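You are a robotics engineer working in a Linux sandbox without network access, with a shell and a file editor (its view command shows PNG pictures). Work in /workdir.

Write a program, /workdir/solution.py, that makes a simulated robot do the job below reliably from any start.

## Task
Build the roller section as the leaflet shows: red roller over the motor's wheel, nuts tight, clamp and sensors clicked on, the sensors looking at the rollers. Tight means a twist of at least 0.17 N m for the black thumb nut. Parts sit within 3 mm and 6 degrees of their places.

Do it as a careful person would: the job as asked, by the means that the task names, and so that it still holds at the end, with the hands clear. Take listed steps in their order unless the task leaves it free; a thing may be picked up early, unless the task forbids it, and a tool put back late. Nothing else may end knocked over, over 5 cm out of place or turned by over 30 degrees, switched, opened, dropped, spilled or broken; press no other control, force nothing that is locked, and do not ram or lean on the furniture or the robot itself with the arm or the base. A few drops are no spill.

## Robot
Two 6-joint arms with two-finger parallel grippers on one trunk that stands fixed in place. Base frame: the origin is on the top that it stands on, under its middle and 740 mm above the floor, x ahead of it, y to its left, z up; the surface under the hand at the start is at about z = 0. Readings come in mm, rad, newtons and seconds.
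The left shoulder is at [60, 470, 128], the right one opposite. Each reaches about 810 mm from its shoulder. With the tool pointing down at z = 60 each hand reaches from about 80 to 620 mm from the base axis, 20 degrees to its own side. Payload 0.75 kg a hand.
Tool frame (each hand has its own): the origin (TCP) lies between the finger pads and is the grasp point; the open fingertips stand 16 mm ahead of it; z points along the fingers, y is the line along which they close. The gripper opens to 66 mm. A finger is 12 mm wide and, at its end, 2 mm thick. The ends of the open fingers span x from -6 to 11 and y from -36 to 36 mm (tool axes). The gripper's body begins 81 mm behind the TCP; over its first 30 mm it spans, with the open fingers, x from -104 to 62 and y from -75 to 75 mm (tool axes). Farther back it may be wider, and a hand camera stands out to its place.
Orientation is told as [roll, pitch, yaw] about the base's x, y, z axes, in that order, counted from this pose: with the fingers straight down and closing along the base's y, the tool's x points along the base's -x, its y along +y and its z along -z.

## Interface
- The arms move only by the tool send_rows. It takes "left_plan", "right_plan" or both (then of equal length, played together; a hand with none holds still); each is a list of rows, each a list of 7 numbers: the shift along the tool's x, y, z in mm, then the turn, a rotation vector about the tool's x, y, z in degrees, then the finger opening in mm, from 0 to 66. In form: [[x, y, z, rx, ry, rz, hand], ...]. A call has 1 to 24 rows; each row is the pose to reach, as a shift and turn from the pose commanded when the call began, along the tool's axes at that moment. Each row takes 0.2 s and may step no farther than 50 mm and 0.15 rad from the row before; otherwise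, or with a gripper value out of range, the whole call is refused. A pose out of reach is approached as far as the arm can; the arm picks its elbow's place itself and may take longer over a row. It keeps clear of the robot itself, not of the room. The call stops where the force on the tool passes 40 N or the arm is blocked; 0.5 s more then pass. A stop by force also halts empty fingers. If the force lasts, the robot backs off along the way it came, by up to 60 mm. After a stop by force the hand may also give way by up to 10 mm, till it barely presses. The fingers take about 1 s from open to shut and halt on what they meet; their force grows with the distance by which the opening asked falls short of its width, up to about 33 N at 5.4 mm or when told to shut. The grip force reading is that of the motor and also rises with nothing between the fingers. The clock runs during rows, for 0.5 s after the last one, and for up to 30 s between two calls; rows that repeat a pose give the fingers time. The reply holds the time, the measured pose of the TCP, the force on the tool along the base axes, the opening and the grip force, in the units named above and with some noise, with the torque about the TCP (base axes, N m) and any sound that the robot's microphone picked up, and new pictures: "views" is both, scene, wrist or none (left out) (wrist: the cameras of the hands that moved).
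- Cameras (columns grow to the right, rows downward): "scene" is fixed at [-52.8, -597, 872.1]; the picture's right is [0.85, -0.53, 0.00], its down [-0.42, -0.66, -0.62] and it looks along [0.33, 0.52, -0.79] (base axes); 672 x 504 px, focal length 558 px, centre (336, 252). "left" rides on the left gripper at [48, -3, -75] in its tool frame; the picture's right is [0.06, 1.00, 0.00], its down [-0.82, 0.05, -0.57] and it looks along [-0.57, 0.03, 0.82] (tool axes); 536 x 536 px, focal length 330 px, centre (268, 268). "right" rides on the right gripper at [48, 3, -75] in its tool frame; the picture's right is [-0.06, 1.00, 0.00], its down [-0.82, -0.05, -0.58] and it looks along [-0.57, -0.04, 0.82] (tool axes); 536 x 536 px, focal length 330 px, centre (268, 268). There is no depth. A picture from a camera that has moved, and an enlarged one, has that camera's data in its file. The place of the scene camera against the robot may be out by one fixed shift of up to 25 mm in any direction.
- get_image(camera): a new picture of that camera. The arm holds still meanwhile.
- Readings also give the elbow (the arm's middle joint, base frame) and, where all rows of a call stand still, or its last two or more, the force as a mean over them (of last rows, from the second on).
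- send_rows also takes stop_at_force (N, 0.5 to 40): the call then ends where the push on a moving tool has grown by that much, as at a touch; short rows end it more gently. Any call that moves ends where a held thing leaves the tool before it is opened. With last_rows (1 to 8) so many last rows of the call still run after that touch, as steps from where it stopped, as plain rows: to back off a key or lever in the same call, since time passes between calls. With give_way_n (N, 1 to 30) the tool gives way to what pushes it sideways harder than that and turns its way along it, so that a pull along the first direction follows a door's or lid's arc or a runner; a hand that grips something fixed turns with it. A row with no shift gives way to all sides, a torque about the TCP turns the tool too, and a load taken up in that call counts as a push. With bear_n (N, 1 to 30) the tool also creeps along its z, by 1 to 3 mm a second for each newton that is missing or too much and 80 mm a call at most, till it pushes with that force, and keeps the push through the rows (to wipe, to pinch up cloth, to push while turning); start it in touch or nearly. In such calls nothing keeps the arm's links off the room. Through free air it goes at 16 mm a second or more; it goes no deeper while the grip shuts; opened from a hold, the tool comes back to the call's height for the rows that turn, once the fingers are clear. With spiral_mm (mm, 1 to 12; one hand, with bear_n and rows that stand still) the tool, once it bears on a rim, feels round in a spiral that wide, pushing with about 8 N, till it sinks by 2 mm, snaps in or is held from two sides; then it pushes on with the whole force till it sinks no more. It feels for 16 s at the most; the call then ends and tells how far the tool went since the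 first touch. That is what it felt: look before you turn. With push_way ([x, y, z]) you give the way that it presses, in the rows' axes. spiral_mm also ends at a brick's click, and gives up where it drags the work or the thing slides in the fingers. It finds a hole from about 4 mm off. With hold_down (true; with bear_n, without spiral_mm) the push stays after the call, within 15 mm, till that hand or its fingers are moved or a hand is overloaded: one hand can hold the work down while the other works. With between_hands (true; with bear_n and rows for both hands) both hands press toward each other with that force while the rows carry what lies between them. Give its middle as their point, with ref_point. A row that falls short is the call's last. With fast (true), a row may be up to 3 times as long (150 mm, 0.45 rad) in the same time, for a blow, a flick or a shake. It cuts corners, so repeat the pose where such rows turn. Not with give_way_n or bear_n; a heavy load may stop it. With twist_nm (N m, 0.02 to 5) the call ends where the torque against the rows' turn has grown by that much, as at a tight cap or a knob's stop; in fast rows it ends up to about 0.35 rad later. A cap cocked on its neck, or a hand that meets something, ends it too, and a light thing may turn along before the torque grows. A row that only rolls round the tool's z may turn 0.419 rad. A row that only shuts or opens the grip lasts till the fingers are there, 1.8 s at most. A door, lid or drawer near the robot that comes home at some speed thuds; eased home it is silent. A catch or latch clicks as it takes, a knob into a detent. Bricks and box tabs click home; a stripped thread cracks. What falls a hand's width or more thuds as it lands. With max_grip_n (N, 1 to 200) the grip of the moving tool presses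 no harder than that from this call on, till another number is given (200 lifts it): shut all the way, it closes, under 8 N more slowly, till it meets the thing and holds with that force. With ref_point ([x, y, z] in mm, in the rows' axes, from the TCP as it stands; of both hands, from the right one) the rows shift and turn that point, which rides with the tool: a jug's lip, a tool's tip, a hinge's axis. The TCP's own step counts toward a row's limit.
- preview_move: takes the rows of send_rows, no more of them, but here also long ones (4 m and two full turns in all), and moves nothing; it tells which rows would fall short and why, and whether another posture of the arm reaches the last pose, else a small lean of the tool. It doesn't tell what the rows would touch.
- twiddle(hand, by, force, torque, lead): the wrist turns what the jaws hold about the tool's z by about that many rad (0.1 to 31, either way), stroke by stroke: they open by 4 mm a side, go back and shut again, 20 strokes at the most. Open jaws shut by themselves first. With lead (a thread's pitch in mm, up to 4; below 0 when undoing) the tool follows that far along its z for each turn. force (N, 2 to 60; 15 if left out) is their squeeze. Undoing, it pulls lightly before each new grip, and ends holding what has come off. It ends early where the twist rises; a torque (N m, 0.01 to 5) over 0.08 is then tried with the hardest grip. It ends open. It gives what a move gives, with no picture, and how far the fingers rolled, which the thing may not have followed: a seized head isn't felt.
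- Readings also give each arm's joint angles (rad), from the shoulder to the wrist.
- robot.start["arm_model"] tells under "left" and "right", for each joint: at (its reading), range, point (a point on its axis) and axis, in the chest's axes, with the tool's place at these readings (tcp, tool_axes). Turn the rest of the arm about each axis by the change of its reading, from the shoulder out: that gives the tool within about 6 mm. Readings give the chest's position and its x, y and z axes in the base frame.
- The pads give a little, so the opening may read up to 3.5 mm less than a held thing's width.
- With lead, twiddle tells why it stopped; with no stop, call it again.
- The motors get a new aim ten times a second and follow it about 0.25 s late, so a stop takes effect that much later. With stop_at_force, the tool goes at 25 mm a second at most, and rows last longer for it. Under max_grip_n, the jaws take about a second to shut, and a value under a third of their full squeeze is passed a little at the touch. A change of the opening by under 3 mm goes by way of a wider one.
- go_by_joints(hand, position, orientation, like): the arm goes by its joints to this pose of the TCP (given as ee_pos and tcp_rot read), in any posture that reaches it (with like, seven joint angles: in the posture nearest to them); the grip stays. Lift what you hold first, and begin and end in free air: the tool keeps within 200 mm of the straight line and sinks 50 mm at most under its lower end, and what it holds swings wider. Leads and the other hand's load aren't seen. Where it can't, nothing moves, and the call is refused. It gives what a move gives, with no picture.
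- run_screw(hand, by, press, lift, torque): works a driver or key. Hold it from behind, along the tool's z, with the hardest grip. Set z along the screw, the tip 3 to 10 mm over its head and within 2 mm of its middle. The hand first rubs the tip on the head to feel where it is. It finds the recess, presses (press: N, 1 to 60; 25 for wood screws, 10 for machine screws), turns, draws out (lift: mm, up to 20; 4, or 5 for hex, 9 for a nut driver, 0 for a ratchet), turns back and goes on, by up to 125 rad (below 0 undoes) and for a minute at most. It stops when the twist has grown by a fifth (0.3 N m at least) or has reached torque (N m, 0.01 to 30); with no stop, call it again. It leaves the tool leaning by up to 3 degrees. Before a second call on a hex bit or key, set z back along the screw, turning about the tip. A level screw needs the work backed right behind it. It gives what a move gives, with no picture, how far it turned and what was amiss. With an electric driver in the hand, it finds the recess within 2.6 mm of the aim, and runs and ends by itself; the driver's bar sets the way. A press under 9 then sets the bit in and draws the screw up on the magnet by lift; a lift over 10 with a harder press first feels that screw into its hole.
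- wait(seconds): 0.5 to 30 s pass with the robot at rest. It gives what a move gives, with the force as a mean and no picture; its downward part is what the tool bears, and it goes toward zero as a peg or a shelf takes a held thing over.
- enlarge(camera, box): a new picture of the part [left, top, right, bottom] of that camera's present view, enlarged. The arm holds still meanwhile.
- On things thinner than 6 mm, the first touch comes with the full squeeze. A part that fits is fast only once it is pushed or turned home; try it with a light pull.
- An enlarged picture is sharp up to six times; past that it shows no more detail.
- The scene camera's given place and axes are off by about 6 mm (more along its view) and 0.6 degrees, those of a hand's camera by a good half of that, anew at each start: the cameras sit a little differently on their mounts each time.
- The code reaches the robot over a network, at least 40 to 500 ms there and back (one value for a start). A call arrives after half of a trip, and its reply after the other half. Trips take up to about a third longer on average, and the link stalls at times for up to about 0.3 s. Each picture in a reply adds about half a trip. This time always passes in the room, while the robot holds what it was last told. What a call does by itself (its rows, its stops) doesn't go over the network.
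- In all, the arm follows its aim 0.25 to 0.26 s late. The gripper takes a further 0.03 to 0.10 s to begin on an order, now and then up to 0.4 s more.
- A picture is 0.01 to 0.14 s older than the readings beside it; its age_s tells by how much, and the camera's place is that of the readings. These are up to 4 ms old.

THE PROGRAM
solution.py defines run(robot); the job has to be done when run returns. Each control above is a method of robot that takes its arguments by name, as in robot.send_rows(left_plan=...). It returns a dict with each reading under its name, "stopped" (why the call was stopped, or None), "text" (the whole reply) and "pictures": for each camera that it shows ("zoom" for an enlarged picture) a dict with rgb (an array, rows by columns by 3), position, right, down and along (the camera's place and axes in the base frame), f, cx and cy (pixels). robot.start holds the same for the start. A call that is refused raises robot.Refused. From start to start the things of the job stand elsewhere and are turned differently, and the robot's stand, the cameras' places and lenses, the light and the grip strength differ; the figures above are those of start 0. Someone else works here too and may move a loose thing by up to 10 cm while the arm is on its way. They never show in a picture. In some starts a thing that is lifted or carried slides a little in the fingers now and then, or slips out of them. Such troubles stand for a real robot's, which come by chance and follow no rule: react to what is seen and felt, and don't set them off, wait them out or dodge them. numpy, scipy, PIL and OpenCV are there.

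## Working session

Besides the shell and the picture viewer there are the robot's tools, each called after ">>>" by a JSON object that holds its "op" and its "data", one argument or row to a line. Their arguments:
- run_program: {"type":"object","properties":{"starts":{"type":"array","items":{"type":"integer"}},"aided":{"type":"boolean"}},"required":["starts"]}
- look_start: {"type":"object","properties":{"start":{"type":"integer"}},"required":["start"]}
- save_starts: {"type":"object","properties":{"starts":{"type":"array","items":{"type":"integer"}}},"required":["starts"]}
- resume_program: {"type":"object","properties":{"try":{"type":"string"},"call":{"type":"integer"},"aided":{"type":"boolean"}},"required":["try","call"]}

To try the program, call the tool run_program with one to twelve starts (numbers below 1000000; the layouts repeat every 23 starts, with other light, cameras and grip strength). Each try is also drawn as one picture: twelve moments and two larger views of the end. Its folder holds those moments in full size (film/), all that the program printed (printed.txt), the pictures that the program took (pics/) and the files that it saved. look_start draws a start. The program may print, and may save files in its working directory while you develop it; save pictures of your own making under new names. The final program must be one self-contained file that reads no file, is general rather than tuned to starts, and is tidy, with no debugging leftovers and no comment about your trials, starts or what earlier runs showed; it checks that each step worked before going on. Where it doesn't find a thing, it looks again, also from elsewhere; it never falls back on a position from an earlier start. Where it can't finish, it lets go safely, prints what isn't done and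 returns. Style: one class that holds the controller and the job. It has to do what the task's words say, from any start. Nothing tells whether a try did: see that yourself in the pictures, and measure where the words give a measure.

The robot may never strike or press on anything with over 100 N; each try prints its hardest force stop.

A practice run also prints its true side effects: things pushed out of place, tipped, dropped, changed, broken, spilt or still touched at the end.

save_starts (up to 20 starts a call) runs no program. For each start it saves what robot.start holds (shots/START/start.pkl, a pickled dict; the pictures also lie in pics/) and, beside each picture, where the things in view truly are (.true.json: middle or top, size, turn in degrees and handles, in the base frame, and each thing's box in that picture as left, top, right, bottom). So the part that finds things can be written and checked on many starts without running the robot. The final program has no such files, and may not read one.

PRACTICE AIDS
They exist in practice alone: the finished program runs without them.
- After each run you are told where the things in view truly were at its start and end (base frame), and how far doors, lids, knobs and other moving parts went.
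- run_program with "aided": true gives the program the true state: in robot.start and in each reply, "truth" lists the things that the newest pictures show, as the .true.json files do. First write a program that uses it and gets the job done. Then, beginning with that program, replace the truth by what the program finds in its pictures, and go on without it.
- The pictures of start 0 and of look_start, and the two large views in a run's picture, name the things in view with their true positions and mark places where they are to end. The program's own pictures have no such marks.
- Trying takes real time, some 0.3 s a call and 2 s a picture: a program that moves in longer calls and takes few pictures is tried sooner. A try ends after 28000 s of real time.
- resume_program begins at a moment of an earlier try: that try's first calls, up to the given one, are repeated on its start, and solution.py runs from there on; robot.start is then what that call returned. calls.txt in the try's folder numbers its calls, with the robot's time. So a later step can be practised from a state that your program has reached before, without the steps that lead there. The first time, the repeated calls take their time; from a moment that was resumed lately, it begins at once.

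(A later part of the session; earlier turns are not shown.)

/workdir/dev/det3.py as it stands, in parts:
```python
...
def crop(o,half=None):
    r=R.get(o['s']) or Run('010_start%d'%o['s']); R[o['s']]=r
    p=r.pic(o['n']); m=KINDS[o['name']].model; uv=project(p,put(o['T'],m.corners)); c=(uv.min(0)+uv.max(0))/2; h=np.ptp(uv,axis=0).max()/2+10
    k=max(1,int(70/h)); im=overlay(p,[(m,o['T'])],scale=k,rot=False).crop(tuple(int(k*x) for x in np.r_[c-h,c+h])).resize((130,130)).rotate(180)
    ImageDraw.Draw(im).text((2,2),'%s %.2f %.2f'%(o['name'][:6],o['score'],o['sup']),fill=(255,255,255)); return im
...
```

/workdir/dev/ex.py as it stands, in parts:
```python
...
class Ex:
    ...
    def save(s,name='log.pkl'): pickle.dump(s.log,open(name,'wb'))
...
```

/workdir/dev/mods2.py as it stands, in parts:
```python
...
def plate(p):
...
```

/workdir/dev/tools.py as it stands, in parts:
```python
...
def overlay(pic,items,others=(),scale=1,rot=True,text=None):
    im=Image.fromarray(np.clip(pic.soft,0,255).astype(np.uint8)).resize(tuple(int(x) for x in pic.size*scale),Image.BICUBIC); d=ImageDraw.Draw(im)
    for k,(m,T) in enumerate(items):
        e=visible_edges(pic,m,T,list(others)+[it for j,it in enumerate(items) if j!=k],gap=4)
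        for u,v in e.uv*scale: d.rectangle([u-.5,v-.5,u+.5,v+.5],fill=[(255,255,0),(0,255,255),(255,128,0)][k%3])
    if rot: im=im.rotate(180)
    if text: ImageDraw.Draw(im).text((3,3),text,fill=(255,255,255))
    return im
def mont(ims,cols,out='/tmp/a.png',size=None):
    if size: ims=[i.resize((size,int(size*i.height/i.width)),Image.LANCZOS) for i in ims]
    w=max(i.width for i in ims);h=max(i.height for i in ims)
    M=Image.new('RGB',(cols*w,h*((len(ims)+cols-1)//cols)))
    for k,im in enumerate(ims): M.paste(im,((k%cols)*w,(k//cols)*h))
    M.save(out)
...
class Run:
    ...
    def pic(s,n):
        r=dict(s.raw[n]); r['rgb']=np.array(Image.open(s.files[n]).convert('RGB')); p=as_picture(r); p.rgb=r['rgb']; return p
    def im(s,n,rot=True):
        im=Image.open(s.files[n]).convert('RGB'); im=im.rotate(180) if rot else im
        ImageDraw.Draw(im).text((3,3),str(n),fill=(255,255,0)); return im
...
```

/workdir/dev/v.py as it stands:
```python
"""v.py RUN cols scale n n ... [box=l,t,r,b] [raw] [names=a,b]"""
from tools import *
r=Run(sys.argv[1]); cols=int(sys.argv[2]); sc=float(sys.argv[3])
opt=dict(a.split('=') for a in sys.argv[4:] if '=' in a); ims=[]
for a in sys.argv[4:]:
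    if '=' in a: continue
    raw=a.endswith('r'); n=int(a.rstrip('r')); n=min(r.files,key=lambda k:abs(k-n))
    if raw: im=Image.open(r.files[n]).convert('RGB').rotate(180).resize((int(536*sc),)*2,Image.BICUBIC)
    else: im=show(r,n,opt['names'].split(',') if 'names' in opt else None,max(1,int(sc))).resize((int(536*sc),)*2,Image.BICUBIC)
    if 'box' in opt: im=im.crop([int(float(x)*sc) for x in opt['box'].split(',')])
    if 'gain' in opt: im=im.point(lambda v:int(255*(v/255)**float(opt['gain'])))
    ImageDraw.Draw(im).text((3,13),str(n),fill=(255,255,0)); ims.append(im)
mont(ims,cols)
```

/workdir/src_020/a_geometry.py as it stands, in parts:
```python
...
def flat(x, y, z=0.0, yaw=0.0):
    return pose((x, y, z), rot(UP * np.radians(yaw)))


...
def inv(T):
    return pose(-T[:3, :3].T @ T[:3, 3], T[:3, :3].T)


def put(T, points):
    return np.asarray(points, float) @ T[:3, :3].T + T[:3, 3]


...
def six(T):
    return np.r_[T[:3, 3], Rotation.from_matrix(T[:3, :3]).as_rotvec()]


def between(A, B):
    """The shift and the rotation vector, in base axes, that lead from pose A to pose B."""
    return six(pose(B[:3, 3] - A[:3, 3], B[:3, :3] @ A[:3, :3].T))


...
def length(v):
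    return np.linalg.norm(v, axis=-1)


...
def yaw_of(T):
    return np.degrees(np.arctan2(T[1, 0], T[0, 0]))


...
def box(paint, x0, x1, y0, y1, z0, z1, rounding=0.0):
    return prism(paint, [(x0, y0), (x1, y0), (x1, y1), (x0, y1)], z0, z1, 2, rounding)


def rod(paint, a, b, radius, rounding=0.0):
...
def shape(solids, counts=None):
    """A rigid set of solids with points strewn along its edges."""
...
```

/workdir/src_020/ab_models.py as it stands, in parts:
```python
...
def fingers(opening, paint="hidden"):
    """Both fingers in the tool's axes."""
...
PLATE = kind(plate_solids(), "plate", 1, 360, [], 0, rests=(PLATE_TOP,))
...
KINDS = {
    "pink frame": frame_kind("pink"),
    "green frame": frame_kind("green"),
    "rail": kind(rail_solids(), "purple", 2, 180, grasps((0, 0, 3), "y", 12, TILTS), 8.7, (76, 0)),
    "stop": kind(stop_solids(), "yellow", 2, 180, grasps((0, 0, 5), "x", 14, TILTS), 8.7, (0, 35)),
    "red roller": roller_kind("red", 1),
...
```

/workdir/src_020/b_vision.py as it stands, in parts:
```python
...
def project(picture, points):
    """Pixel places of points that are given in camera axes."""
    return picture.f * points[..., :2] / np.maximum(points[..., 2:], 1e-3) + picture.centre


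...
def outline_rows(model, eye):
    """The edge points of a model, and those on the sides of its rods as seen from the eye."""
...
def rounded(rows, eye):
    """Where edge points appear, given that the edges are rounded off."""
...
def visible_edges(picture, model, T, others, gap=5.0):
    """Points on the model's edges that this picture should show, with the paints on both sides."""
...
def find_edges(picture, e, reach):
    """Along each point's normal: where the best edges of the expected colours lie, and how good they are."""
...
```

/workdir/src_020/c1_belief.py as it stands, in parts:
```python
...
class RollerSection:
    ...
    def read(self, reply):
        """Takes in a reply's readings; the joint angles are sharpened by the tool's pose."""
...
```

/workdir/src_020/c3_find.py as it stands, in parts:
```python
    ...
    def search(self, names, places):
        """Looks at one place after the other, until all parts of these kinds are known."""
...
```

```bash
cd /workdir/runs; awk '/==== step 0/,/!!! mount/' 020_start35/dev.txt | head -150 | cut -c1-200
```

```text
==== step 0 motor call 97
#97 t=265 cpu=55 fetch motor 
#97 t=265 cpu=55 relays  
#97 t=265 cpu=58 pick right motor cost 6.09 [128.78 -287.70 24.51 | -0.04 -0.16 122.22] w 24 at [ 124.56 -280.88   -0.49] RELAY
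   pic [100] r motor sup 0.88 n 119 move [-0.84 -0.13 1.90 | 0.19 0.36 -0.17] sd [0.12 0.14 0.33 | 0.28 0.19 0.17] sw 0.1 
   pic [100] r motor sup 0.33 n 151 move [1.03 0.39 1.17 | -0.20 -0.10 -1.07] sd [0.19 0.17 0.76 | 0.30 0.29 0.22] sw 0.5 
   pic [100] r motor sup 0.88 n 119 move [-0.84 -0.13 1.90 | 0.19 0.36 -0.17] sd [0.12 0.14 0.33 | 0.28 0.19 0.17] sw 0.1 
   pic [100] r motor sup 0.88 n 120 move [-0.01 0.02 0.06 | 0.06 0.07 -0.01] sd [0.09 0.12 0.24 | 0.26 0.15 0.13] sw 0.1 
   pic [102] r motor sup 0.80 n 153 move [0.30 0.06 -0.12 | 0.04 0.01 0.00] sd [0.09 0.12 0.22 | 0.24 0.13 0.11] sw 0.2 
   pic [104] r motor sup 0.71 n 211 move [-0.07 0.42 0.10 | -0.03 0.05 -0.13] sd [0.08 0.11 0.16 | 0.22 0.11 0.10] sw -0.6 
   #104 servo 0 calls from [0.41 -0.07 -0.13 | 0.11 -0.06 -0.06] to [0.41 -0.07 -0.13 | 0.11 -0.06 -0.06]
   #105 fingers 0 -> 23.1 33.2
   pic [106] r motor sup 0.69 n 172 move [0.00 0.09 -0.12 | 0.12 0.04 -0.41] sd [0.08 0.15 0.13 | 0.30 0.13 0.14] sw -0.7 
   picked True
#106 t=284 cpu=59 set_down right 
   pic [108] r motor sup 0.79 n 171 move [-0.10 -0.18 -0.23 | -0.17 0.32 0.05] sd [0.09 0.21 0.15 | 0.46 0.15 0.15] sw 0.1 
   pic [108] r motor sup 0.79 n 175 move [-0.13 -0.00 -0.55 | 0.17 0.21 -0.03] sd [0.10 0.23 0.17 | 0.51 0.15 0.16] sw 0.2 wide
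#109 t=293 cpu=60 release right
   #110 fingers 34.0 -> 33.9 0.0
#111 t=296 cpu=60 pick left motor cost 1.87 [165.44 -13.26 25.00 | -0.00 -0.00 -90.18] w 24 at [165.48   0.74   0.  ] 
   pic [116] l motor sup 0.83 n 138 move [1.38 -0.51 1.49 | 0.00 -0.30 0.55] sd [0.09 0.13 0.25 | 0.23 0.17 0.15] sw 1.5 
   pic [116] l motor sup 0.32 n 126 move [1.71 0.53 -0.17 | -0.04 -0.04 -0.21] sd [0.15 0.15 0.56 | 0.27 0.27 0.20] sw -0.5 
   pic [116] l motor sup 0.83 n 138 move [1.38 -0.51 1.49 | 0.00 -0.30 0.55] sd [0.09 0.13 0.25 | 0.23 0.17 0.15] sw 1.5 
   pic [116] l motor sup 0.84 n 140 move [0.01 -0.00 0.06 | -0.00 -0.05 -0.01] sd [0.07 0.11 0.18 | 0.21 0.13 0.11] sw 1.5 
   pic [118] l motor sup 0.87 n 196 move [0.16 0.05 0.37 | -0.02 0.13 -0.02] sd [0.07 0.10 0.16 | 0.19 0.12 0.09] sw 1.3 
   pic [120] l motor sup 0.82 n 222 move [-0.54 0.13 0.46 | 0.02 0.23 -0.05] sd [0.10 0.09 0.14 | 0.18 0.11 0.08] sw 0.8 
   #121 servo 1 calls from [-0.26 -0.99 -0.89 | -0.06 -0.02 0.04] to [0.08 0.28 0.43 | 0.17 -0.04 0.04]
   #122 fingers 0 -> 23.0 33.6
   pic [123] l motor sup 0.87 n 204 move [-0.08 -0.34 0.25 | -0.03 0.31 -0.06] sd [0.10 0.13 0.12 | 0.27 0.15 0.10] sw 0.4 
   picked True
#123 t=318 cpu=62 insert left  
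   pic [125] l plate sup 0.94 n 448 move [0.28 -0.05 -0.85 | -0.10 -0.02 0.05] sd [0.11 0.06 0.12 | 0.11 0.05 0.03] sw -0.4 
   pic [125] l motor sup 0.76 n 182 move [-0.05 -0.14 0.06 | -0.31 0.16 0.08] sd [0.11 0.19 0.14 | 0.41 0.17 0.11] sw -0.3 
   pic [125] l motor sup 0.76 n 175 move [1.42 0.31 -1.52 | -0.83 -1.17 -0.71] sd [0.12 0.23 0.16 | 0.52 0.17 0.12] sw -0.7 wide
   held in plate [-79.24 0.16 27.86 | -0.52 0.70 0.15] F [3.2, -4.4, -4.0] w 23.0
   pic [127] l plate sup 0.95 n 415 move [0.12 -0.01 0.12 | -0.03 0.01 -0.04] sd [0.09 0.05 0.10 | 0.09 0.04 0.03] sw -0.3 
   pic [127] l motor sup 0.79 n 173 move [-0.02 -0.03 0.03 | -0.06 0.02 0.03] sd [0.08 0.14 0.10 | 0.30 0.12 0.08] sw -0.3 
   pic [127] l motor sup 0.78 n 171 move [-0.06 -0.06 0.09 | -0.14 0.04 0.07] sd [0.12 0.20 0.15 | 0.45 0.17 0.12] sw -0.4 wide
   held in plate [-76.16 -0.50 10.69 | -0.12 0.20 0.26] F [2.1, -1.2, -2.1] w 23.0
   #131 servo 4 calls from [0.39 -0.09 -5.64 | -0.20 -0.11 -0.26] to [-0.31 0.70 -2.63 | -0.17 0.02 0.32]
#131 t=332 cpu=63 dip left 7.172666786272341
#132 t=334 cpu=63 dip left 6.091164153398331
   pic [134] l plate sup 0.95 n 410 move [-0.03 -0.02 -0.15 | 0.01 0.04 0.02] sd [0.09 0.05 0.09 | 0.09 0.04 0.03] sw -0.2 
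   pic [134] l motor sup 0.77 n 172 move [0.95 -0.01 -0.42 | 0.16 -2.12 0.20] sd [0.09 0.12 0.13 | 0.27 0.19 0.08] sw 0.0 
   pic [134] l motor sup 0.76 n 167 move [0.77 -0.20 -0.31 | -0.19 -2.91 0.22] sd [0.12 0.22 0.16 | 0.49 0.19 0.12] sw 0.2 wide
   held in plate [-75.07 -0.51 4.53 | -0.18 -1.41 0.05] F [-5.3, 9.2, -1.6] w 23.1
#134 t=336 cpu=63 dip left -5.450416604413248
   pic [136] l plate sup 0.95 n 436 move [0.01 -0.08 -0.08 | -0.04 -0.01 -0.01] sd [0.09 0.05 0.10 | 0.09 0.04 0.03] sw -0.3 
   pic [136] l motor sup 0.78 n 177 move [-0.07 -0.03 -0.03 | -0.07 -0.62 0.02] sd [0.10 0.12 0.13 | 0.25 0.18 0.08] sw 0.2 
   pic [136] l motor sup 0.77 n 177 move [-0.23 -0.17 0.14 | -0.27 -0.79 -0.01] sd [0.12 0.22 0.16 | 0.49 0.19 0.13] sw 0.2 wide
   held in plate [-74.37 0.22 8.60 | 0.11 -2.44 0.21] F [3.2, -4.2, -3.3] w 23.1
   #143 servo 7 calls from [-0.21 0.56 -4.18 | 2.44 0.08 -0.21] to [-0.14 0.15 -3.72 | 1.35 1.30 0.09]
#143 t=349 cpu=64 dip left 7.904559446824722
#144 t=350 cpu=64 dip left 5.8122421039429195
   pic [146] l plate sup 0.95 n 436 move [-0.02 0.02 -0.10 | -0.00 0.03 -0.02] sd [0.09 0.05 0.10 | 0.09 0.04 0.03] sw -0.3 
   pic [146] l motor sup 0.77 n 175 move [-0.12 -0.02 0.11 | -0.01 -0.02 -0.00] sd [0.10 0.11 0.13 | 0.24 0.17 0.08] sw 0.3 
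   pic [146] l motor sup 0.77 n 176 move [-0.19 -0.12 0.20 | -0.12 -0.03 -0.04] sd [0.12 0.22 0.16 | 0.49 0.19 0.13] sw 0.2 wide
   held in plate [-75.57 0.49 6.41 | 1.16 -0.92 0.37] F [-2.1, 3.7, 1.2] w 23.0
#146 t=353 cpu=65 dip left -3.2361247268881357
   pic [148] l plate sup 0.96 n 437 move [-0.01 0.03 0.03 | -0.03 -0.02 0.01] sd [0.09 0.05 0.10 | 0.09 0.04 0.03] sw -0.3 
   pic [148] l motor sup 0.76 n 179 move [-0.06 -0.02 0.05 | -0.01 0.02 0.00] sd [0.10 0.11 0.13 | 0.23 0.17 0.08] sw 0.2 
   pic [148] l motor sup 0.76 n 179 move [-0.11 -0.05 0.12 | -0.02 0.05 0.00] sd [0.13 0.23 0.17 | 0.49 0.19 0.13] sw 0.1 wide
   held in plate [-74.40 1.14 10.91 | 1.57 -1.45 0.61] F [-0.6, 0.3, -3.2] w 23.0
   #154 servo 6 calls from [-0.59 1.68 -6.26 | 1.47 1.55 -0.61] to [-0.06 0.54 -3.88 | 1.25 0.82 0.01]
#154 t=364 cpu=65 dip left 8.079609428717873
#155 t=366 cpu=65 dip left 5.856325470976422
   pic [157] l plate sup 0.95 n 428 move [0.16 0.16 -0.01 | 0.01 -0.00 0.05] sd [0.09 0.05 0.10 | 0.09 0.04 0.03] sw -0.3 
   pic [157] l motor sup 0.77 n 178 move [-0.14 -0.05 0.09 | -0.01 0.50 0.06] sd [0.10 0.11 0.13 | 0.22 0.17 0.08] sw 0.5 
   pic [157] l motor sup 0.77 n 177 move [-0.20 -0.09 0.15 | -0.05 0.62 0.07] sd [0.12 0.22 0.16 | 0.48 0.19 0.12] sw 0.4 wide
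   held in plate [-75.90 0.27 6.41 | 0.55 -0.23 0.24] F [0.1, -0.5, 3.7] w 23.0
#157 t=368 cpu=66 dip left -2.752711386853467
   pic [159] l plate sup 0.95 n 427 move [0.06 -0.17 -0.02 | -0.01 0.00 -0.03] sd [0.09 0.05 0.10 | 0.08 0.04 0.03] sw -0.3 
   pic [159] l motor sup 0.78 n 179 move [-0.03 -0.02 0.04 | -0.00 0.08 0.01] sd [0.10 0.10 0.13 | 0.22 0.17 0.08] sw 0.4 
   pic [159] l motor sup 0.78 n 179 move [-0.05 -0.05 0.07 | -0.04 0.11 0.00] sd [0.12 0.22 0.16 | 0.49 0.18 0.12] sw 0.4 wide
   held in plate [-76.18 0.78 7.03 | 0.63 -0.10 0.06] F [-0.4, 0.5, -5.3] w 23.0
   #164 servo 5 calls from [-0.54 -0.92 -2.05 | 0.11 0.63 -0.06] to [-0.21 0.39 -3.68 | 0.59 0.46 -0.08]
#164 t=379 cpu=66 dip left 8.032236858582664
#165 t=380 cpu=66 dip left 6.070665566564216
   pic [167] l plate sup 0.96 n 424 move [0.04 0.10 0.14 | -0.00 -0.01 -0.02] sd [0.09 0.05 0.10 | 0.09 0.04 0.03] sw -0.4 
   pic [167] l motor sup 0.77 n 177 move [-0.11 -0.01 0.10 | 0.04 0.24 0.01] sd [0.10 0.10 0.13 | 0.22 0.17 0.08] sw 0.3 
   pic [167] l motor sup 0.78 n 179 move [-0.16 0.07 0.17 | 0.25 0.30 -0.02] sd [0.12 0.22 0.16 | 0.47 0.18 0.12] sw 0.1 wide
   held in plate [-74.88 0.23 6.53 | 0.44 -0.06 0.31] F [-3.1, 4.4, 1.5] w 23.0
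#167 t=383 cpu=67 dip left -2.508198886698054
   pic [169] l plate sup 0.96 n 427 move [-0.07 -0.04 -0.06 | -0.01 -0.01 0.01] sd [0.08 0.05 0.10 | 0.08 0.04 0.03] sw -0.5 
   pic [169] l motor sup 0.76 n 179 move [-0.03 0.00 0.04 | 0.03 0.06 0.00] sd [0.10 0.10 0.13 | 0.21 0.17 0.08] sw 0.2 
   pic [169] l motor sup 0.76 n 180 move [-0.08 0.13 0.10 | 0.33 0.09 -0.03] sd [0.12 0.22 0.16 | 0.48 0.18 0.12] sw 0.0 wide
   held in plate [-73.54 1.35 9.53 | 0.88 -0.54 0.24] F [5.0, -8.5, -0.7] w 23.0
   #172 servo 3 calls from [-0.41 2.23 -4.66 | 0.55 0.88 -0.24] to [0.22 0.58 -2.58 | -0.07 0.71 0.02]
   pic [173] l plate sup 0.96 n 424 move [0.04 -0.25 -0.10 | -0.01 0.02 -0.01] sd [0.07 0.04 0.09 | 0.07 0.03 0.02] sw -0.4 
   pic [173] l motor sup 0.77 n 176 move [0.01 0.00 0.00 | 0.02 -0.02 -0.01] sd [0.08 0.09 0.10 | 0.20 0.12 0.07] sw 0.2 
   pic [173] l motor sup 0.77 n 178 move [0.00 0.07 0.02 | 0.17 -0.03 -0.04] sd [0.12 0.22 0.16 | 0.48 0.18 0.12] sw 0.1 wide
   held in plate [-75.56 0.93 7.78 | 0.72 0.07 -0.01] F [-3.0, 4.2, -4.6] w 23.0
   #173 servo 0 calls from [-0.02 0.46 -2.77 | -0.06 0.72 0.01] to [-0.02 0.46 -2.77 | -0.06 0.72 0.01]
#173 t=391 cpu=68 dip left 7.280166794974246
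#174 t=393 cpu=68 dip left 6.301919277844085
   pic [176] l plate sup 0.96 n 420 move [0.19 0.11 0.22 | 0.00 -0.02 0.01] sd [0.08 0.05 0.10 | 0.08 0.04 0.03] sw -0.3 
   pic [176] l motor sup 0.78 n 176 move [0.09 -0.00 -0.07 | -0.01 -0.26 -0.01] sd [0.10 0.10 0.12 | 0.20 0.17 0.08] sw 0.3 
   pic [176] l motor sup 0.78 n 178 move [0.13 -0.03 -0.12 | -0.08 -0.31 -0.01] sd [0.12 0.22 0.16 | 0.48 0.18 0.12] sw 0.4 wide
   held in plate [-75.33 1.09 6.53 | 0.64 -0.07 -0.03] F [-2.5, 5.3, 2.6] w 23.0
#176 t=396 cpu=69 dip left -2.515356074816985
   pic [178] l plate sup 0.96 n 427 move [0.01 0.12 -0.04 | 0.01 -0.02 -0.02] sd [0.08 0.05 0.10 | 0.08 0.04 0.03] sw -0.5 
   pic [178] l motor sup 0.76 n 180 move [0.01 0.00 -0.01 | -0.00 0.01 0.00] sd [0.10 0.10 0.13 | 0.20 0.17 0.08] sw 0.3 
   pic [178] l motor sup 0.75 n 179 move [0.01 0.03 -0.02 | 0.02 0.03 0.03] sd [0.12 0.22 0.16 | 0.48 0.19 0.13] sw 0.2 wide
   held in plate [-75.18 1.45 9.60 | 0.84 -0.26 -0.09] F [-0.6, -1.4, -2.1] w 23.0
   #181 servo 3 calls from [-1.66 0.74 -4.66 | 0.27 0.83 0.09] to [-0.01 0.52 -3.44 | 0.19 0.31 0.11]
#181 t=403 cpu=69 dip left 7.890497881044679
#182 t=405 cpu=69 dip left 4.083299238989563
   pic [184] l plate sup 0.96 n 425 move [-0.17 -0.17 -0.03 | 0.01 0.03 -0.01] sd [0.09 0.05 0.09 | 0.09 0.04 0.03] sw -0.3 
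   pic [184] l motor sup 0.72 n 170 move [0.70 0.08 -0.20 | 0.08 -1.72 0.02] sd [0.10 0.10 0.13 | 0.21 0.21 0.08] sw -0.3 
   pic [184] l motor sup 0.75 n 168 move [0.52 0.15 -0.07 | 0.12 -2.86 0.01] sd [0.12 0.21 0.16 | 0.47 0.19 0.12] sw -0.4 wide
   held in plate [-75.37 -0.30 4.37 | 0.16 -1.50 -0.06] F [-0.6, 0.0, 0.4] w 23.1
#184 t=407 cpu=70 dip left -5.675251843650136
   pic [186] l plate sup 0.96 n 431 move [0.00 0.00 -0.11 | -0.03 0.00 0.02] sd [0.09 0.05 0.10 | 0.08 0.04 0.03] sw -0.4 
   pic [186] l motor sup 0.77 n 177 move [0.12 0.07 -0.11 | 0.06 -0.48 -0.04] sd [0.09 0.10 0.13 | 0.21 0.21 0.08] sw -0.1 
   pic [186] l motor sup 0.77 n 176 move [-0.18 0.10 0.13 | 0.07 -1.18 -0.03] sd [0.12 0.21 0.16 | 0.47 0.19 0.12] sw -0.3 wide
   held in plate [-74.65 0.43 9.20 | 0.60 -2.40 -0.18] F [3.4, -4.4, -1.9] w 23.0
   #189 servo 3 calls from [-0.13 0.32 -4.78 | 2.41 0.57 0.18] to [-0.61 0.34 -3.03 | 0.69 -0.50 0.07]
#189 t=415 cpu=70 dip left 7.365638635129063
#190 t=417 cpu=70 dip left 2.268569846582988
   pic [192] l plate sup 0.97 n 399 move [0.11 0.12 0.06 | -0.01 0.01 0.00] sd [0.09 0.05 0.10 | 0.10 0.05 0.03] sw -0.3 
   pic [192] l motor sup 0.79 n 181 move [-0.34 -0.02 0.07 | -0.04 0.05 -0.01] sd [0.10 0.10 0.13 | 0.21 0.17 0.08] sw 0.2 
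   pic [192] l motor sup 0.78 n 182 move [-0.46 -0.10 0.23 | -0.17 0.07 -0.01] sd [0.12 0.22 0.16 | 0.48 0.19 0.12] sw 0.0 wide
   held in plate [-76.68 -0.22 2.41 | -0.79 -0.01 -0.05] F [-2.1, 2.6, -2.6] w 23.0
#192 t=419 cpu=71 push_home left   
#193 t=421 cpu=71 press left 6
   pic [196] l plate sup 0.97 n 408 move [-0.09 0.11 -0.21 | -0.00 0.01 0.01] sd [0.09 0.05 0.10 | 0.10 0.05 0.03] sw -0.4 
   pic [196] l motor sup 0.77 n 178 move [-0.25 -0.01 0.23 | -0.01 0.65 -0.00] sd [0.10 0.10 0.13 | 0.21 0.17 0.08] sw 0.2 
   pic [196] l motor sup 0.77 n 176 move [-0.32 -0.07 0.33 | -0.11 0.81 0.05] sd [0.12 0.22 0.16 | 0.49 0.19 0.13] sw -0.0 wide
   held in plate [-76.62 0.07 1.71 | -0.21 0.56 0.10] F [3.3, -3.2, 1.1] w 23.0
   pic [198] l plate sup 0.95 n 449 move [0.06 -0.04 0.08 | -0.01 -0.03 0.01] sd [0.09 0.05 0.10 | 0.09 0.04 0.03] sw -0.3 
   pic [198] l motor sup 0.75 n 180 move [-0.03 -0.01 0.03 | -0.01 0.08 0.00] sd [0.10 0.10 0.13 | 0.21 0.17 0.08] sw 0.0 
   pic [198] l motor sup 0.75 n 181 move [-0.04 0.00 0.04 | -0.00 0.13 0.02] sd [0.12 0.22 0.16 | 0.48 0.19 0.13] sw -0.0 wide
   held in plate [-75.37 0.23 10.58 | 0.10 -0.03 0.10] F [4.7, -6.9, -1.3] w 23.0
   #205 servo 7 calls from [-0.18 2.01 -5.59 | 0.03 0.10 -0.10] to [-0.31 1.09 -3.09 | -0.32 0.03 -0.14]
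   pic [206] l plate sup 0.96 n 435 move [-0.07 -0.15 -0.13 | -0.02 0.03 0.01] sd [0.08 0.05 0.09 | 0.08 0.03 0.03] sw -0.4 
   pic [206] l motor sup 0.75 n 178 move [0.00 -0.01 0.01 | -0.01 -0.01 0.00] sd [0.08 0.09 0.10 | 0.19 0.13 0.07] sw 0.0 
   pic [206] l motor sup 0.75 n 178 move [-0.01 -0.04 0.03 | -0.07 -0.01 0.03] sd [0.12 0.22 0.16 | 0.48 0.19 0.13] sw 0.0 wide
   held in plate [-76.38 0.46 8.26 | 0.04 0.28 0.14] F [0.6, -0.8, -1.8] w 23.0
   #213 servo 7 calls from [-0.46 1.14 -3.19 | -0.28 0.04 -0.14] to [-0.50 0.80 -3.53 | -0.34 0.16 -0.03]
#213 t=451 cpu=73 dip left 8.112322711165698
#214 t=452 cpu=73 dip left 6.383306332779293
   pic [216] l plate sup 0.97 n 428 move [0.24 0.02 0.20 | 0.00 -0.02 -0.04] sd [0.08 0.05 0.10 | 0.08 0.03 0.03] sw -0.3 
   pic [216] l motor sup 0.76 n 178 move [-0.08 -0.01 0.08 | -0.02 0.17 -0.01] sd [0.10 0.10 0.13 | 0.20 0.17 0.08] sw 0.1 
   pic [216] l motor sup 0.77 n 179 move [-0.06 -0.07 0.08 | -0.14 0.21 -0.01] sd [0.12 0.22 0.16 | 0.48 0.19 0.13] sw 0.0 wide
   held in plate [-77.15 0.45 6.88 | -0.03 0.85 0.13] F [-6.0, 8.3, 0.6] w 23.0
#216 t=455 cpu=74 dip left -2.7177252911908267
#217 t=457 cpu=74 dip left -2.668723858235107
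   pic [219] l plate sup 0.97 n 423 move [-0.02 0.12 0.02 | -0.00 0.01 -0.02] sd [0.08 0.05 0.10 | 0.08 0.04 0.03] sw -0.4 
   pic [219] l motor sup 0.76 n 178 move [-0.02 -0.01 0.03 | -0.01 0.03 0.01] sd [0.10 0.10 0.13 | 0.20 0.17 0.08] sw -0.0 
   pic [219] l motor sup 0.76 n 178 move [-0.04 -0.03 0.05 | -0.04 0.07 0.03] sd [0.12 0.22 0.16 | 0.48 0.19 0.13] sw -0.1 wide
```

```bash
cd /workdir/dev; cat t32.py; cat > t50.py <<'EOF'
import re,sys,glob
import numpy as np
from tools import *
step_no=sys.argv[2]
S=[]
for d in sorted(glob.glob('/workdir/runs/%s*'%sys.argv[1])):
    t=open(d+'/dev.txt').read()
    m=re.search(r'==== step %s .*?(?===== step|\Z)'%step_no,t,re.S)
    if not m: continue
    L=m.group(0).split('\n'); state=None; out=[]
    for l in L:
        if ' dip ' in l and float(l.split()[-1])>0: state='dip'
        elif ' press ' in l: state='press'
        elif 'held in plate' in l and state:
            v=[float(x) for x in re.findall(r'-?[\d.]+',l.split('[')[1].split(']')[0])]
            out.append((state,v)); state=None
    print(d[-7:],' '.join('%s(%.1f %.1f %.1f)'%('P'*(s=='press'),*v[:3]) for s,v in out[:int(sys.argv[3]) if len(sys.argv)>3 else 14]))
    S+=[v for s,v in out if s=='dip']
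S=np.array(S); np.save('/tmp/S.npy',S)
EOF
python t50.py 020 0 16; grep -h "^motor" ../runs/020*/dev.txt
```

```text
from tools import *
def collect(kind,runs,cond):
    data=[]
    for name in runs:
        r=Run(name); seen=set()
        for m in r.meas:
            W=m['camera']@m['T']
            if m['name']==kind and m['taken'] and cond(W,m) and m['n'][0] not in seen:
                seen.add(m['n'][0]); data.append((r.pic(m['n'][0]),m,name))
    return data
def score(M,data):
    out=[]
    for p,m,name in data:
        W=m['camera']@m['T']; W=flat(W[0,3],W[1,3],0,yaw_of(W)); T=inv(m['camera'])@W
        f=fit(p,M,T,spread((2,2,2),(0.1,0.1,4)),[(fingers(round(m['width']*2)/2),inv(m['mount']))])
        out.append((f.support,f.swell,(m['camera']@f.T)[2,3]))
    out=np.array(out); return out.mean(0),out.std(0)
if __name__=='__main__':
  data=collect('nut',('016_start2','014_start0','014_start4','014_start2','015_start2'),lambda W,m:abs(W[2,3])<2 and m['T'][2,3]<175 and m['count']>22)
  def nut(R,H,B,hr,ro):
    angles = np.radians(np.arange(12) * 30 + 15)
    return shape([prism("black", R * np.c_[np.cos(angles), np.sin(angles)], B, H, 2, ro), rod("black", (0, 0, 0), (0, 0, B), 7)]+([hole(0,0,H,hr,'bore')] if hr else []))
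  for a in [(12.4,15,4,3.4,.6),(12.4,15,4,3.6,.6),(12.4,15,4,3.2,.6),(12.2,15,4,3.4,.6),(12.4,15,4,3.4,1.0),(12.4,16,5,3.4,.6),(12.3,15,4,3.4,.3)]: print(a,*score(nut(*a),data))
  data=collect('sensor',('014_start0','014_start4','014_start2'),lambda W,m:abs(W[2,3])<2 and m['T'][2,3]<190 and m['count']>70)
  print(len(data))
  def sensor(z,y,x,ro,tri=8,ty=6,H=28):
    return shape([box("blue", -13, 13, -9, 9, 0, H, 0.8), prism("white", [(-tri, ty), (0, -ty), (tri, ty)], H-.1, H+.03),
            rod("black", (-x, -9, z), (-x, -y, z), 2.5, ro), rod("steel", (x, -9, z), (x, -y, z), 2.5, ro)])
  for a in [(19,15,4.5,1.5),(22,14.5,4.3,2),(22,15.5,4.3,2),(21,15,4.3,2),(23,15.5,4.3,2),(22,15,4,2),(22,15,4.5,2),(22,15,4.3,1),(22,15,4.3,2,8.3,6.2)]: print(a,*score(sensor(*a),data))
start26 (-75.2 0.1 4.5) (-77.0 -1.1 2.7) P(-76.4 -0.2 2.2) (-75.9 0.4 7.0) (-73.7 1.0 7.0) (-75.6 1.1 7.2) (-75.2 -0.2 4.9) (-75.4 0.5 6.7) (-77.1 0.3 6.9) (-74.1 0.7 6.9) (-75.9 1.8 7.0) (-74.5 -0.7 4.5) (-76.9 -0.7 3.1) P(-76.7 -0.2 2.2) (-74.4 1.5 6.7) (-76.6 0.4 2.7)
start31 (-74.9 0.3 6.6) (-75.5 -0.1 6.5) (-76.4 0.4 6.5) (-74.3 0.5 6.5) (-75.9 0.2 6.5) (-77.2 -1.5 2.4) P(-77.2 -1.3 1.7) (-75.6 0.3 6.7) (-77.0 0.5 6.1) (-74.3 0.2 6.0) (-76.6 1.1 6.1) (-74.8 -1.6 3.8) (-76.6 -1.5 2.0) P(-76.3 -1.2 1.2)
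start32 (-76.7 -0.3 2.2) P(-77.0 -0.4 2.0) (-75.9 0.3 6.5) (-76.3 0.2 6.6) (-74.9 0.2 6.6) (-76.0 0.4 6.6) (-76.8 -1.2 2.0) P(-76.3 -0.2 1.9) (-75.3 0.4 6.7) (-77.0 -1.1 1.9) P(-76.8 -0.1 1.9) (-74.2 0.0 4.5) (-75.9 1.1 6.5) (-74.4 -0.6 4.3) (-76.8 -0.9 2.7) P(-75.8 0.2 1.9)
start33 (-75.3 0.4 4.0) (-77.0 -0.7 2.1) P(-75.9 0.3 1.6) (-76.1 0.5 6.5) (-75.3 0.2 6.7) (-75.7 0.9 6.6) (-77.1 -1.3 2.5) (-76.5 -1.1 1.9) P(-76.5 -0.2 1.2)
start34 (-76.6 -0.7 1.8) P(-75.5 0.5 1.3)
start35 (-75.1 -0.5 4.5) (-75.6 0.5 6.4) (-75.9 0.3 6.4) (-74.9 0.2 6.5) (-75.3 1.1 6.5) (-75.4 -0.3 4.4) (-76.7 -0.2 2.4) P(-76.6 0.1 1.7) (-77.2 0.5 6.9) (-74.1 0.1 4.6) (-76.2 1.1 6.3) (-74.9 -0.3 4.5) (-76.9 -0.9 2.3) P(-75.8 -0.7 1.8) (-74.6 1.3 6.8) (-77.1 -0.4 2.0)
start36 (-75.8 -0.4 1.7) P(-75.3 0.2 1.4)
start37 (-74.8 0.0 3.6) (-74.8 0.5 5.2) (-77.1 0.3 4.4) (-74.1 1.0 5.8) (-75.7 1.3 5.3) (-76.2 -0.9 1.7) P(-76.3 -0.2 1.0)
start39 (-76.7 -0.3 1.8) P(-76.4 -0.1 1.3)
start40 (-74.7 -0.2 4.5) (-74.3 1.0 6.6) (-75.8 0.8 6.8) (-73.9 0.7 6.7) (-75.9 0.8 6.8) (-74.2 0.6 6.7) (-73.9 1.2 6.8) (-75.9 1.1 6.8) (-73.7 0.8 7.0) (-76.2 1.2 6.8) (-74.2 -0.6 4.6) (-77.0 -1.0 3.0) P(-76.4 -0.3 1.9) (-74.3 1.3 6.8) (-77.1 -0.8 2.1) P(-76.7 0.0 2.0)
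start43 (-76.9 -0.8 1.9) P(-76.2 -0.5 1.3)
start45 (-76.8 -0.7 3.3) (-76.8 -0.8 4.1) (-79.3 -0.7 3.9) (-74.1 0.0 3.8) (-75.5 1.3 6.2) (-75.0 -0.6 4.2) (-74.7 0.7 6.2) (-76.6 0.5 6.1) (-74.0 -0.8 3.8) (-76.0 1.0 6.1) (-75.2 -0.4 3.9) (-76.7 -1.3 1.8) P(-76.8 -0.7 1.3)
motor True [306.29 113.77 16.41 | -0.41 -0.25 -89.79] mounted [-0.03 -0.37 0.66 | -0.10 -0.39 0.46]
motor True [308.89 66.76 16.64 | -0.21 -0.20 -90.11] mounted [-0.22 -0.58 0.77 | 0.02 -0.24 -0.20]
motor True [167.17 -18.54 1.66 | -0.05 -0.51 -80.68] 
motor True [299.32 117.21 16.90 | -0.26 0.51 -90.53] mounted [-0.75 -0.17 1.08 | -0.42 0.20 -0.16]
motor True [300.15 119.90 16.49 | -0.41 0.11 -88.87] mounted [0.82 0.48 0.55 | -0.32 -0.17 0.10]
motor True [166.39 -2.48 1.08 | -0.18 -0.64 -90.62] 
motor True [306.54 115.72 16.44 | -0.34 0.12 -89.86] mounted [0.96 -0.10 0.35 | -0.30 -0.17 0.06]
motor True [300.12 113.90 16.49 | -0.76 -0.86 -90.20] mounted [-0.21 -0.07 0.53 | 0.05 -1.03 -0.29]
motor True [304.87 116.79 17.12 | 0.01 0.26 -89.44] mounted [-0.56 -0.28 1.16 | -0.14 0.16 0.22]
motor True [169.93 -1.02 0.52 | -0.31 0.06 -93.19] 
motor True [303.76 115.53 16.13 | -0.65 0.08 -90.65] mounted [0.33 -0.57 0.27 | -0.45 -0.34 -0.10]
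motor True [307.65 69.08 15.99 | -0.10 -0.03 -89.55] mounted [-0.43 -0.27 0.08 | -0.02 -0.06 0.13]
```

```bash
cd /workdir/dev; python v.py 020_start35 2 2 196 196r box=120,60,420,480 names=motor; cp /tmp/a.png /tmp/b.png; grep -n "inspect" ../runs/020_start34/dev.txt | head -2; awk '/inspect/{c++} c==1' ../runs/020_start34/dev.txt | head -12 | cut -c1-170
```

```text
124:#126 t=364 cpu=53 inspect left motor
178:#174 t=484 cpu=69 inspect left clamp
#126 t=364 cpu=53 inspect left motor
   pic [128] l plate sup 0.95 n 824 move [-0.03 0.30 0.09 | 0.09 0.05 -0.03] sd [0.11 0.05 0.15 | 0.09 0.05 0.03] sw -0.4 
   pic [128] l motor sup 0.80 n 101 move [0.83 0.48 0.58 | -0.32 -0.17 0.10] sd [0.10 0.16 0.24 | 0.32 0.24 0.14] sw 0.1 
   pic [128] l motor sup 0.80 n 114 move [0.80 0.56 0.98 | -0.06 -0.85 -0.02] sd [0.12 0.19 0.25 | 0.37 0.24 0.15] sw -0.3 wide
==== step 1 clamp call 128
#128 t=367 cpu=53 fetch clamp 
#128 t=367 cpu=54 relays  
#128 t=367 cpu=63 pick right clamp cost 4.74 [137.87 -298.69 34.23 | 0.03 0.09 84.90] w 44 at [ 137.56 -301.7     0.23] RELAY
   pic [132] r clamp sup 0.87 n 66 move [0.72 -0.35 -0.18 | -0.14 -0.04 0.67] sd [0.18 0.10 0.45 | 0.20 0.19 0.21] sw 0.7 
   pic [132] r clamp sup 0.87 n 66 move [-0.01 -0.02 -0.04 | -0.05 -0.01 0.02] sd [0.14 0.08 0.34 | 0.16 0.15 0.15] sw 0.7 
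   pic [134] r clamp sup 0.96 n 84 move [-0.04 -0.07 0.03 | 0.01 0.05 -0.07] sd [0.13 0.07 0.27 | 0.14 0.14 0.13] sw 0.9 
   pic [136] r clamp sup 0.97 n 91 move [0.15 0.09 -0.20 | -0.01 0.02 -0.03] sd [0.12 0.06 0.20 | 0.12 0.13 0.12] sw 1.1 
```

View /tmp/b.png

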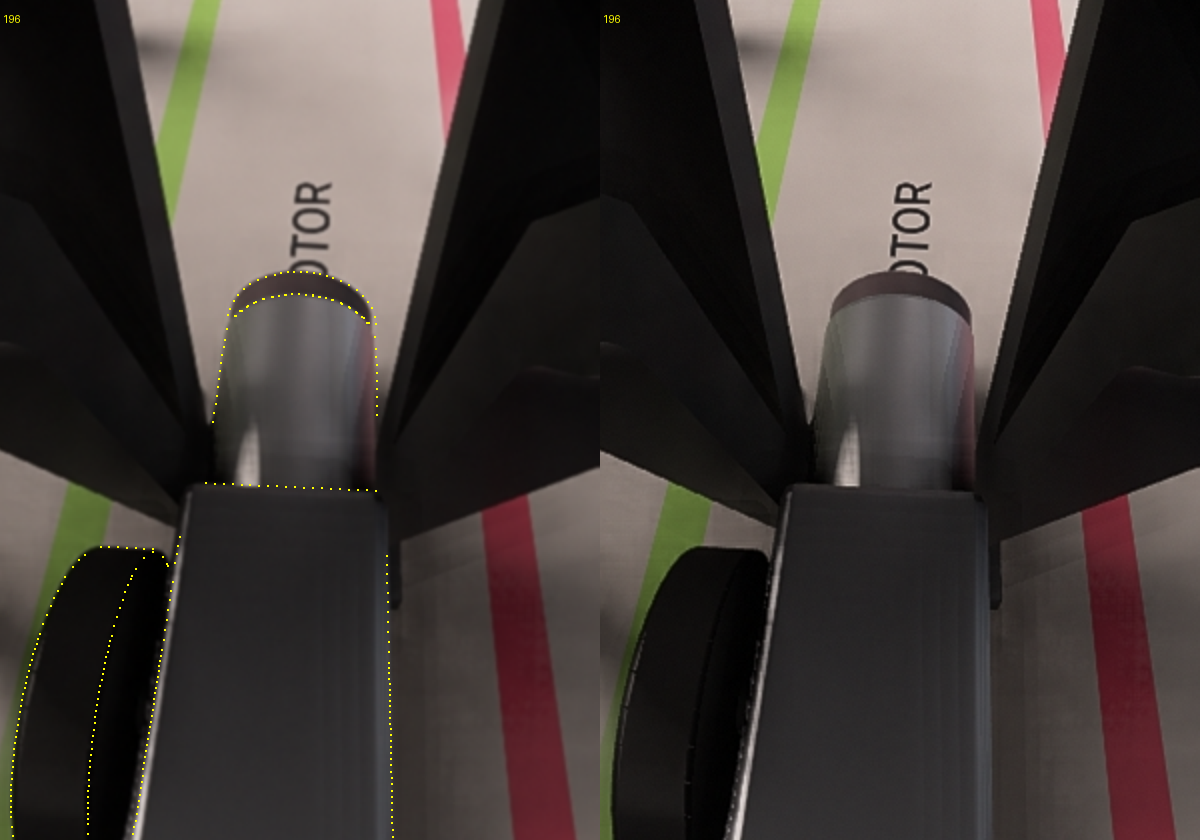

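```bash
cd /workdir/dev; grep -l "counts" *.py | head; ls
```

```text
bundle.py
mods2.py
sol.py
vis.py
__pycache__
bundle.py
col.py
cols.pkl
det.py
det2.py
det3.py
dr.py
dump.py
ex.py
fit_007_start0.pkl
fit_007_start3.pkl
fit_007_start8.pkl
kin.py
label.py
labels.pkl
leaf.py
mods.py
mods2.py
mont.py
old_c_job.py
plan_test.py
plateT.pkl
sol.py
st.py
t1.py
t10.py
t11.py
t12.py
t13.py
t2.py
t20.py
t21.py
t22.py
t23.py
t24.py
t3.py
t30.py
t31.py
t32.py
t4.py
t40.py
t41.py
t42.py
t43.py
t44.py
t45.py
t46.py
t47.py
t5.py
t50.py
t6.py
t7.py
t8.py
t9.py
tools.py
util.py
v.py
vis.py
```

```bash
cd /workdir/dev; cat > ba.py <<'EOF'
"""bundle adjustment of a part's dimensions from pictures in which it sits on the plate"""
from tools import *
def mounted_views(runs,name,maxd=260,per_run=12,cond=lambda m,P:True):
    out=[]
    for rn in runs:
        r=Run(rn); got=[]; seen=set()
        for m in r.meas:
            if m['name']=='plate' and m['taken'] and m['support']>0.8 and m['n'][0] not in seen and m['n'][0] in r.files:
                seen.add(m['n'][0])
                for k,(a,T,mo,me) in enumerate(m['things']):
                    if a==name and mo:
                        P=inv(m['plate'])@T; C=m['T']@P
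                        if C[2,3]<maxd and cond(m,P):
                            view=m['T']@inv(m['plate'])
                            oth=[(fingers(round(m['width']*2)/2),inv(m['mount'])),(PLATE.model,m['T'])]+[(KINDS[b].model,view@U) for j,(b,U,_,_) in enumerate(m['things']) if j!=k]
                            got.append(Bag(run=r,rn=rn,n=m['n'][0],plate=m['T'],P=P,oth=oth,key=(rn,tuple((P[:2,3]/15).round()))))
        keep=[]
        for g in got:
            if all(length(between(g.plate,h.plate)*[1,1,1,150,150,150])>12 or g.key!=h.key for h in keep):
                g.pic=r.pic(g.n)
                if len(visible_edges(g.pic,KINDS[name].model,g.plate@g.P,g.oth).uv)>25: keep.append(g)
        out+=keep[:per_run]
    return out
def adjust(views,build,p0,sd,z,rounds=5,verbose=True,freez=False):
    names=list(p0); p=np.array([p0[k] for k in names],float); prior=p.copy()
    keys=sorted({v.key for v in views}); poses={}
    for v in views: poses.setdefault(v.key,flat(*v.P[:2,3],z,yaw_of(v.P)))
    for it in range(rounds):
        M=shape(build(Bag(**dict(zip(names,p))))); Ms=[]
        for j in range(len(p)):
            q=p.copy(); q[j]+=0.02; Ms.append(shape(build(Bag(**dict(zip(names,q)))),M.counts))
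        N=len(p)+3*len(keys); A=np.zeros((N,N)); b=np.zeros(N); res=[]
        for v in views:
            T=v.plate@poses[v.key]; e=visible_edges(v.pic,M,T,v.oth,4)
            if len(e.uv)<5: continue
            find_edges(v.pic,e,5); eye=inv(T)[:3,3]
            def at(Mk,Tk):
                rows=outline_rows(Mk,eye)
                if len(rows)!=n0: return None
                return ((project(v.pic,put(Tk,rounded(rows[e.index],eye)))-e.uv)*e.across).sum(1)
            n0=len(outline_rows(M,eye)); J=np.zeros((len(e.uv),N)); base=at(M,T)
            for j,Mk in enumerate(Ms):
                d=at(Mk,T)
                if d is not None: J[:,j]=np.clip((d-base)/0.02,-8,8)
            o=len(p)+3*keys.index(v.key)
            for j,D in enumerate((flat(.01,0),flat(0,.01),flat(0,0,0,.01))): J[:,o+j]=(at(M,T@D)-base)/0.01
            tol=[2.0,1.5,1.0,0.8,0.8,0.8,0.8,0.8][it]
            bel=e.quality*np.exp(-0.5*(e.offset/tol)**2); tot=bel.sum(1); miss=(bel*e.offset).sum(1)/(tot+1e-9)
            w=tot/(tot+0.15)/tol**2*min(1,60/len(tot))
            A+=(J*w[:,None]).T@J; b+=J.T@(w*miss); res.append((np.clip(tot/.25,0,1)*e.sure).sum()/(e.sure.sum()+3))
        A[np.arange(len(p)),np.arange(len(p))]+=1/sd**2; b[:len(p)]+=(prior-p)/sd**2
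        A[np.arange(len(p),N),np.arange(len(p),N)]+=1.0
        d=np.linalg.solve(A,b); p+=d[:len(p)]*(1.3 if it<rounds-1 else 1)
        for k,key in enumerate(keys): poses[key]=poses[key]@flat(*d[len(p)+3*k:][:2],0,d[len(p)+3*k+2])
        if verbose: print(it,'sup %.3f'%np.mean(res),' '.join('%s=%.2f'%kv for kv in zip(names,p)),flush=True)
    print('sd',' '.join('%s=%.2f'%kv for kv in zip(names,np.sqrt(np.diag(np.linalg.inv(A))))))
    return dict(zip(names,p)),poses
RUNS=[os.path.basename(d) for d in sorted(glob.glob('/workdir/runs/020_*'))]
EOF
cat > t51.py <<'EOF'
from ba import *
V=mounted_views(RUNS,'motor',per_run=8); print(len(V))
def build(p):
    return [box("green", -42, 42, -p.bw, p.bw, 0, p.bh, 0.7), box("gear", p.g0, p.g1, -p.gw, p.gw, p.bh, p.gh, p.gr),
            rod("steel", (p.g1, 0, p.cz), (p.c1, 0, p.cz), p.cr), rod("cap", (p.c1, 0, p.cz), (p.c2, 0, p.cz), p.kr, 1.0),
            rod("black", (p.wx, p.w0, p.wz), (p.wx, p.w1, p.wz), p.wr, p.wo),
            rod("pink", (p.wx, p.w1-.1, p.wz), (p.wx, p.w1+.1, p.wz), p.hr)]
p0=dict(bw=13.1,bh=4.5,g0=-39.7,g1=3.5,gw=11.3,gh=32.7,gr=0.7,cz=17,c1=35.7,cr=12,c2=40.7,kr=12,wx=-19,w0=14.4,w1=21.5,wz=22.5,wr=16.8,wo=1.0,hr=9)
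p,poses=adjust(V,build,p0,1.0,0.0,6)
for k,T in poses.items(): print(k[0],six(T)[:2],yaw_of(T))
ims=[]
M=shape(build(Bag(**p)))
for v in V[:12]:
    T=v.plate@poses[v.key]; im=overlay(v.pic,[(M,T)],v.oth,2,False); uv=project(v.pic,put(T,(0,0,15)))*2
    ims.append(im.crop([int(x) for x in (uv[0]-220,uv[1]-220,uv[0]+220,uv[1]+220)]).rotate(180))
mont(ims,4)
EOF
python t51.py
```

```text
72
0 sup 0.885 bw=13.07 bh=4.61 g0=-39.97 g1=3.89 gw=11.31 gh=33.02 gr=0.93 cz=17.70 c1=35.97 cr=12.10 c2=41.14 kr=12.01 wx=-18.94 w0=14.18 w1=21.07 wz=23.75 wr=16.69 wo=0.29 hr=8.74
1 sup 0.882 bw=13.01 bh=4.69 g0=-40.17 g1=4.08 gw=11.36 gh=33.08 gr=1.42 cz=17.71 c1=35.87 cr=12.09 c2=41.17 kr=11.92 wx=-19.02 w0=14.39 w1=20.88 wz=23.73 wr=16.64 wo=-0.27 hr=9.07
2 sup 0.830 bw=13.00 bh=4.80 g0=-40.28 g1=3.99 gw=11.34 gh=32.98 gr=1.38 cz=17.68 c1=35.80 cr=12.07 c2=41.06 kr=11.87 wx=-19.10 w0=14.38 w1=21.69 wz=23.81 wr=16.64 wo=-0.10 hr=8.96
3 sup 0.712 bw=13.01 bh=5.01 g0=-40.34 g1=3.90 gw=11.30 gh=32.88 gr=1.21 cz=17.68 c1=35.73 cr=12.07 c2=40.97 kr=11.87 wx=-19.24 w0=14.39 w1=21.41 wz=23.70 wr=16.65 wo=0.00 hr=8.68
4 sup 0.749 bw=13.00 bh=5.15 g0=-40.41 g1=3.83 gw=11.29 gh=32.86 gr=1.17 cz=17.69 c1=35.67 cr=12.06 c2=40.91 kr=11.87 wx=-19.27 w0=14.39 w1=20.89 wz=23.59 wr=16.66 wo=0.04 hr=9.13
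5 sup 0.803 bw=13.00 bh=5.14 g0=-40.39 g1=3.82 gw=11.28 gh=32.85 gr=1.10 cz=17.68 c1=35.67 cr=12.06 c2=40.91 kr=11.86 wx=-19.25 w0=14.39 w1=21.50 wz=23.77 wr=16.64 wo=-0.07 hr=9.08
sd bw=0.04 bh=0.13 g0=0.09 g1=0.08 gw=0.02 gh=0.09 gr=0.21 cz=0.04 c1=0.08 cr=0.02 c2=0.08 kr=0.02 wx=0.08 w0=0.04 w1=1.00 wz=0.09 wr=0.04 wo=0.09 hr=0.97
020_start26 [-76.17  -0.28] 0.024822002178263764
020_start31 [-76.06  -0.45] -0.5708564713597344
020_start33 [-76.49   0.44] -0.31188732793773427
020_start34 [-75.18   0.56] -0.38325863162443596
020_start36 [-75.06   0.18] -0.26476747213652985
020_start37 [-76.34   0.05] -0.5700964696348622
020_start39 [-76.17   0.26] -0.5411418288465821
020_start43 [-75.67  -0.27] -0.42367633428524976
020_start45 [-76.46  -0.12] -0.2530464859981528
```

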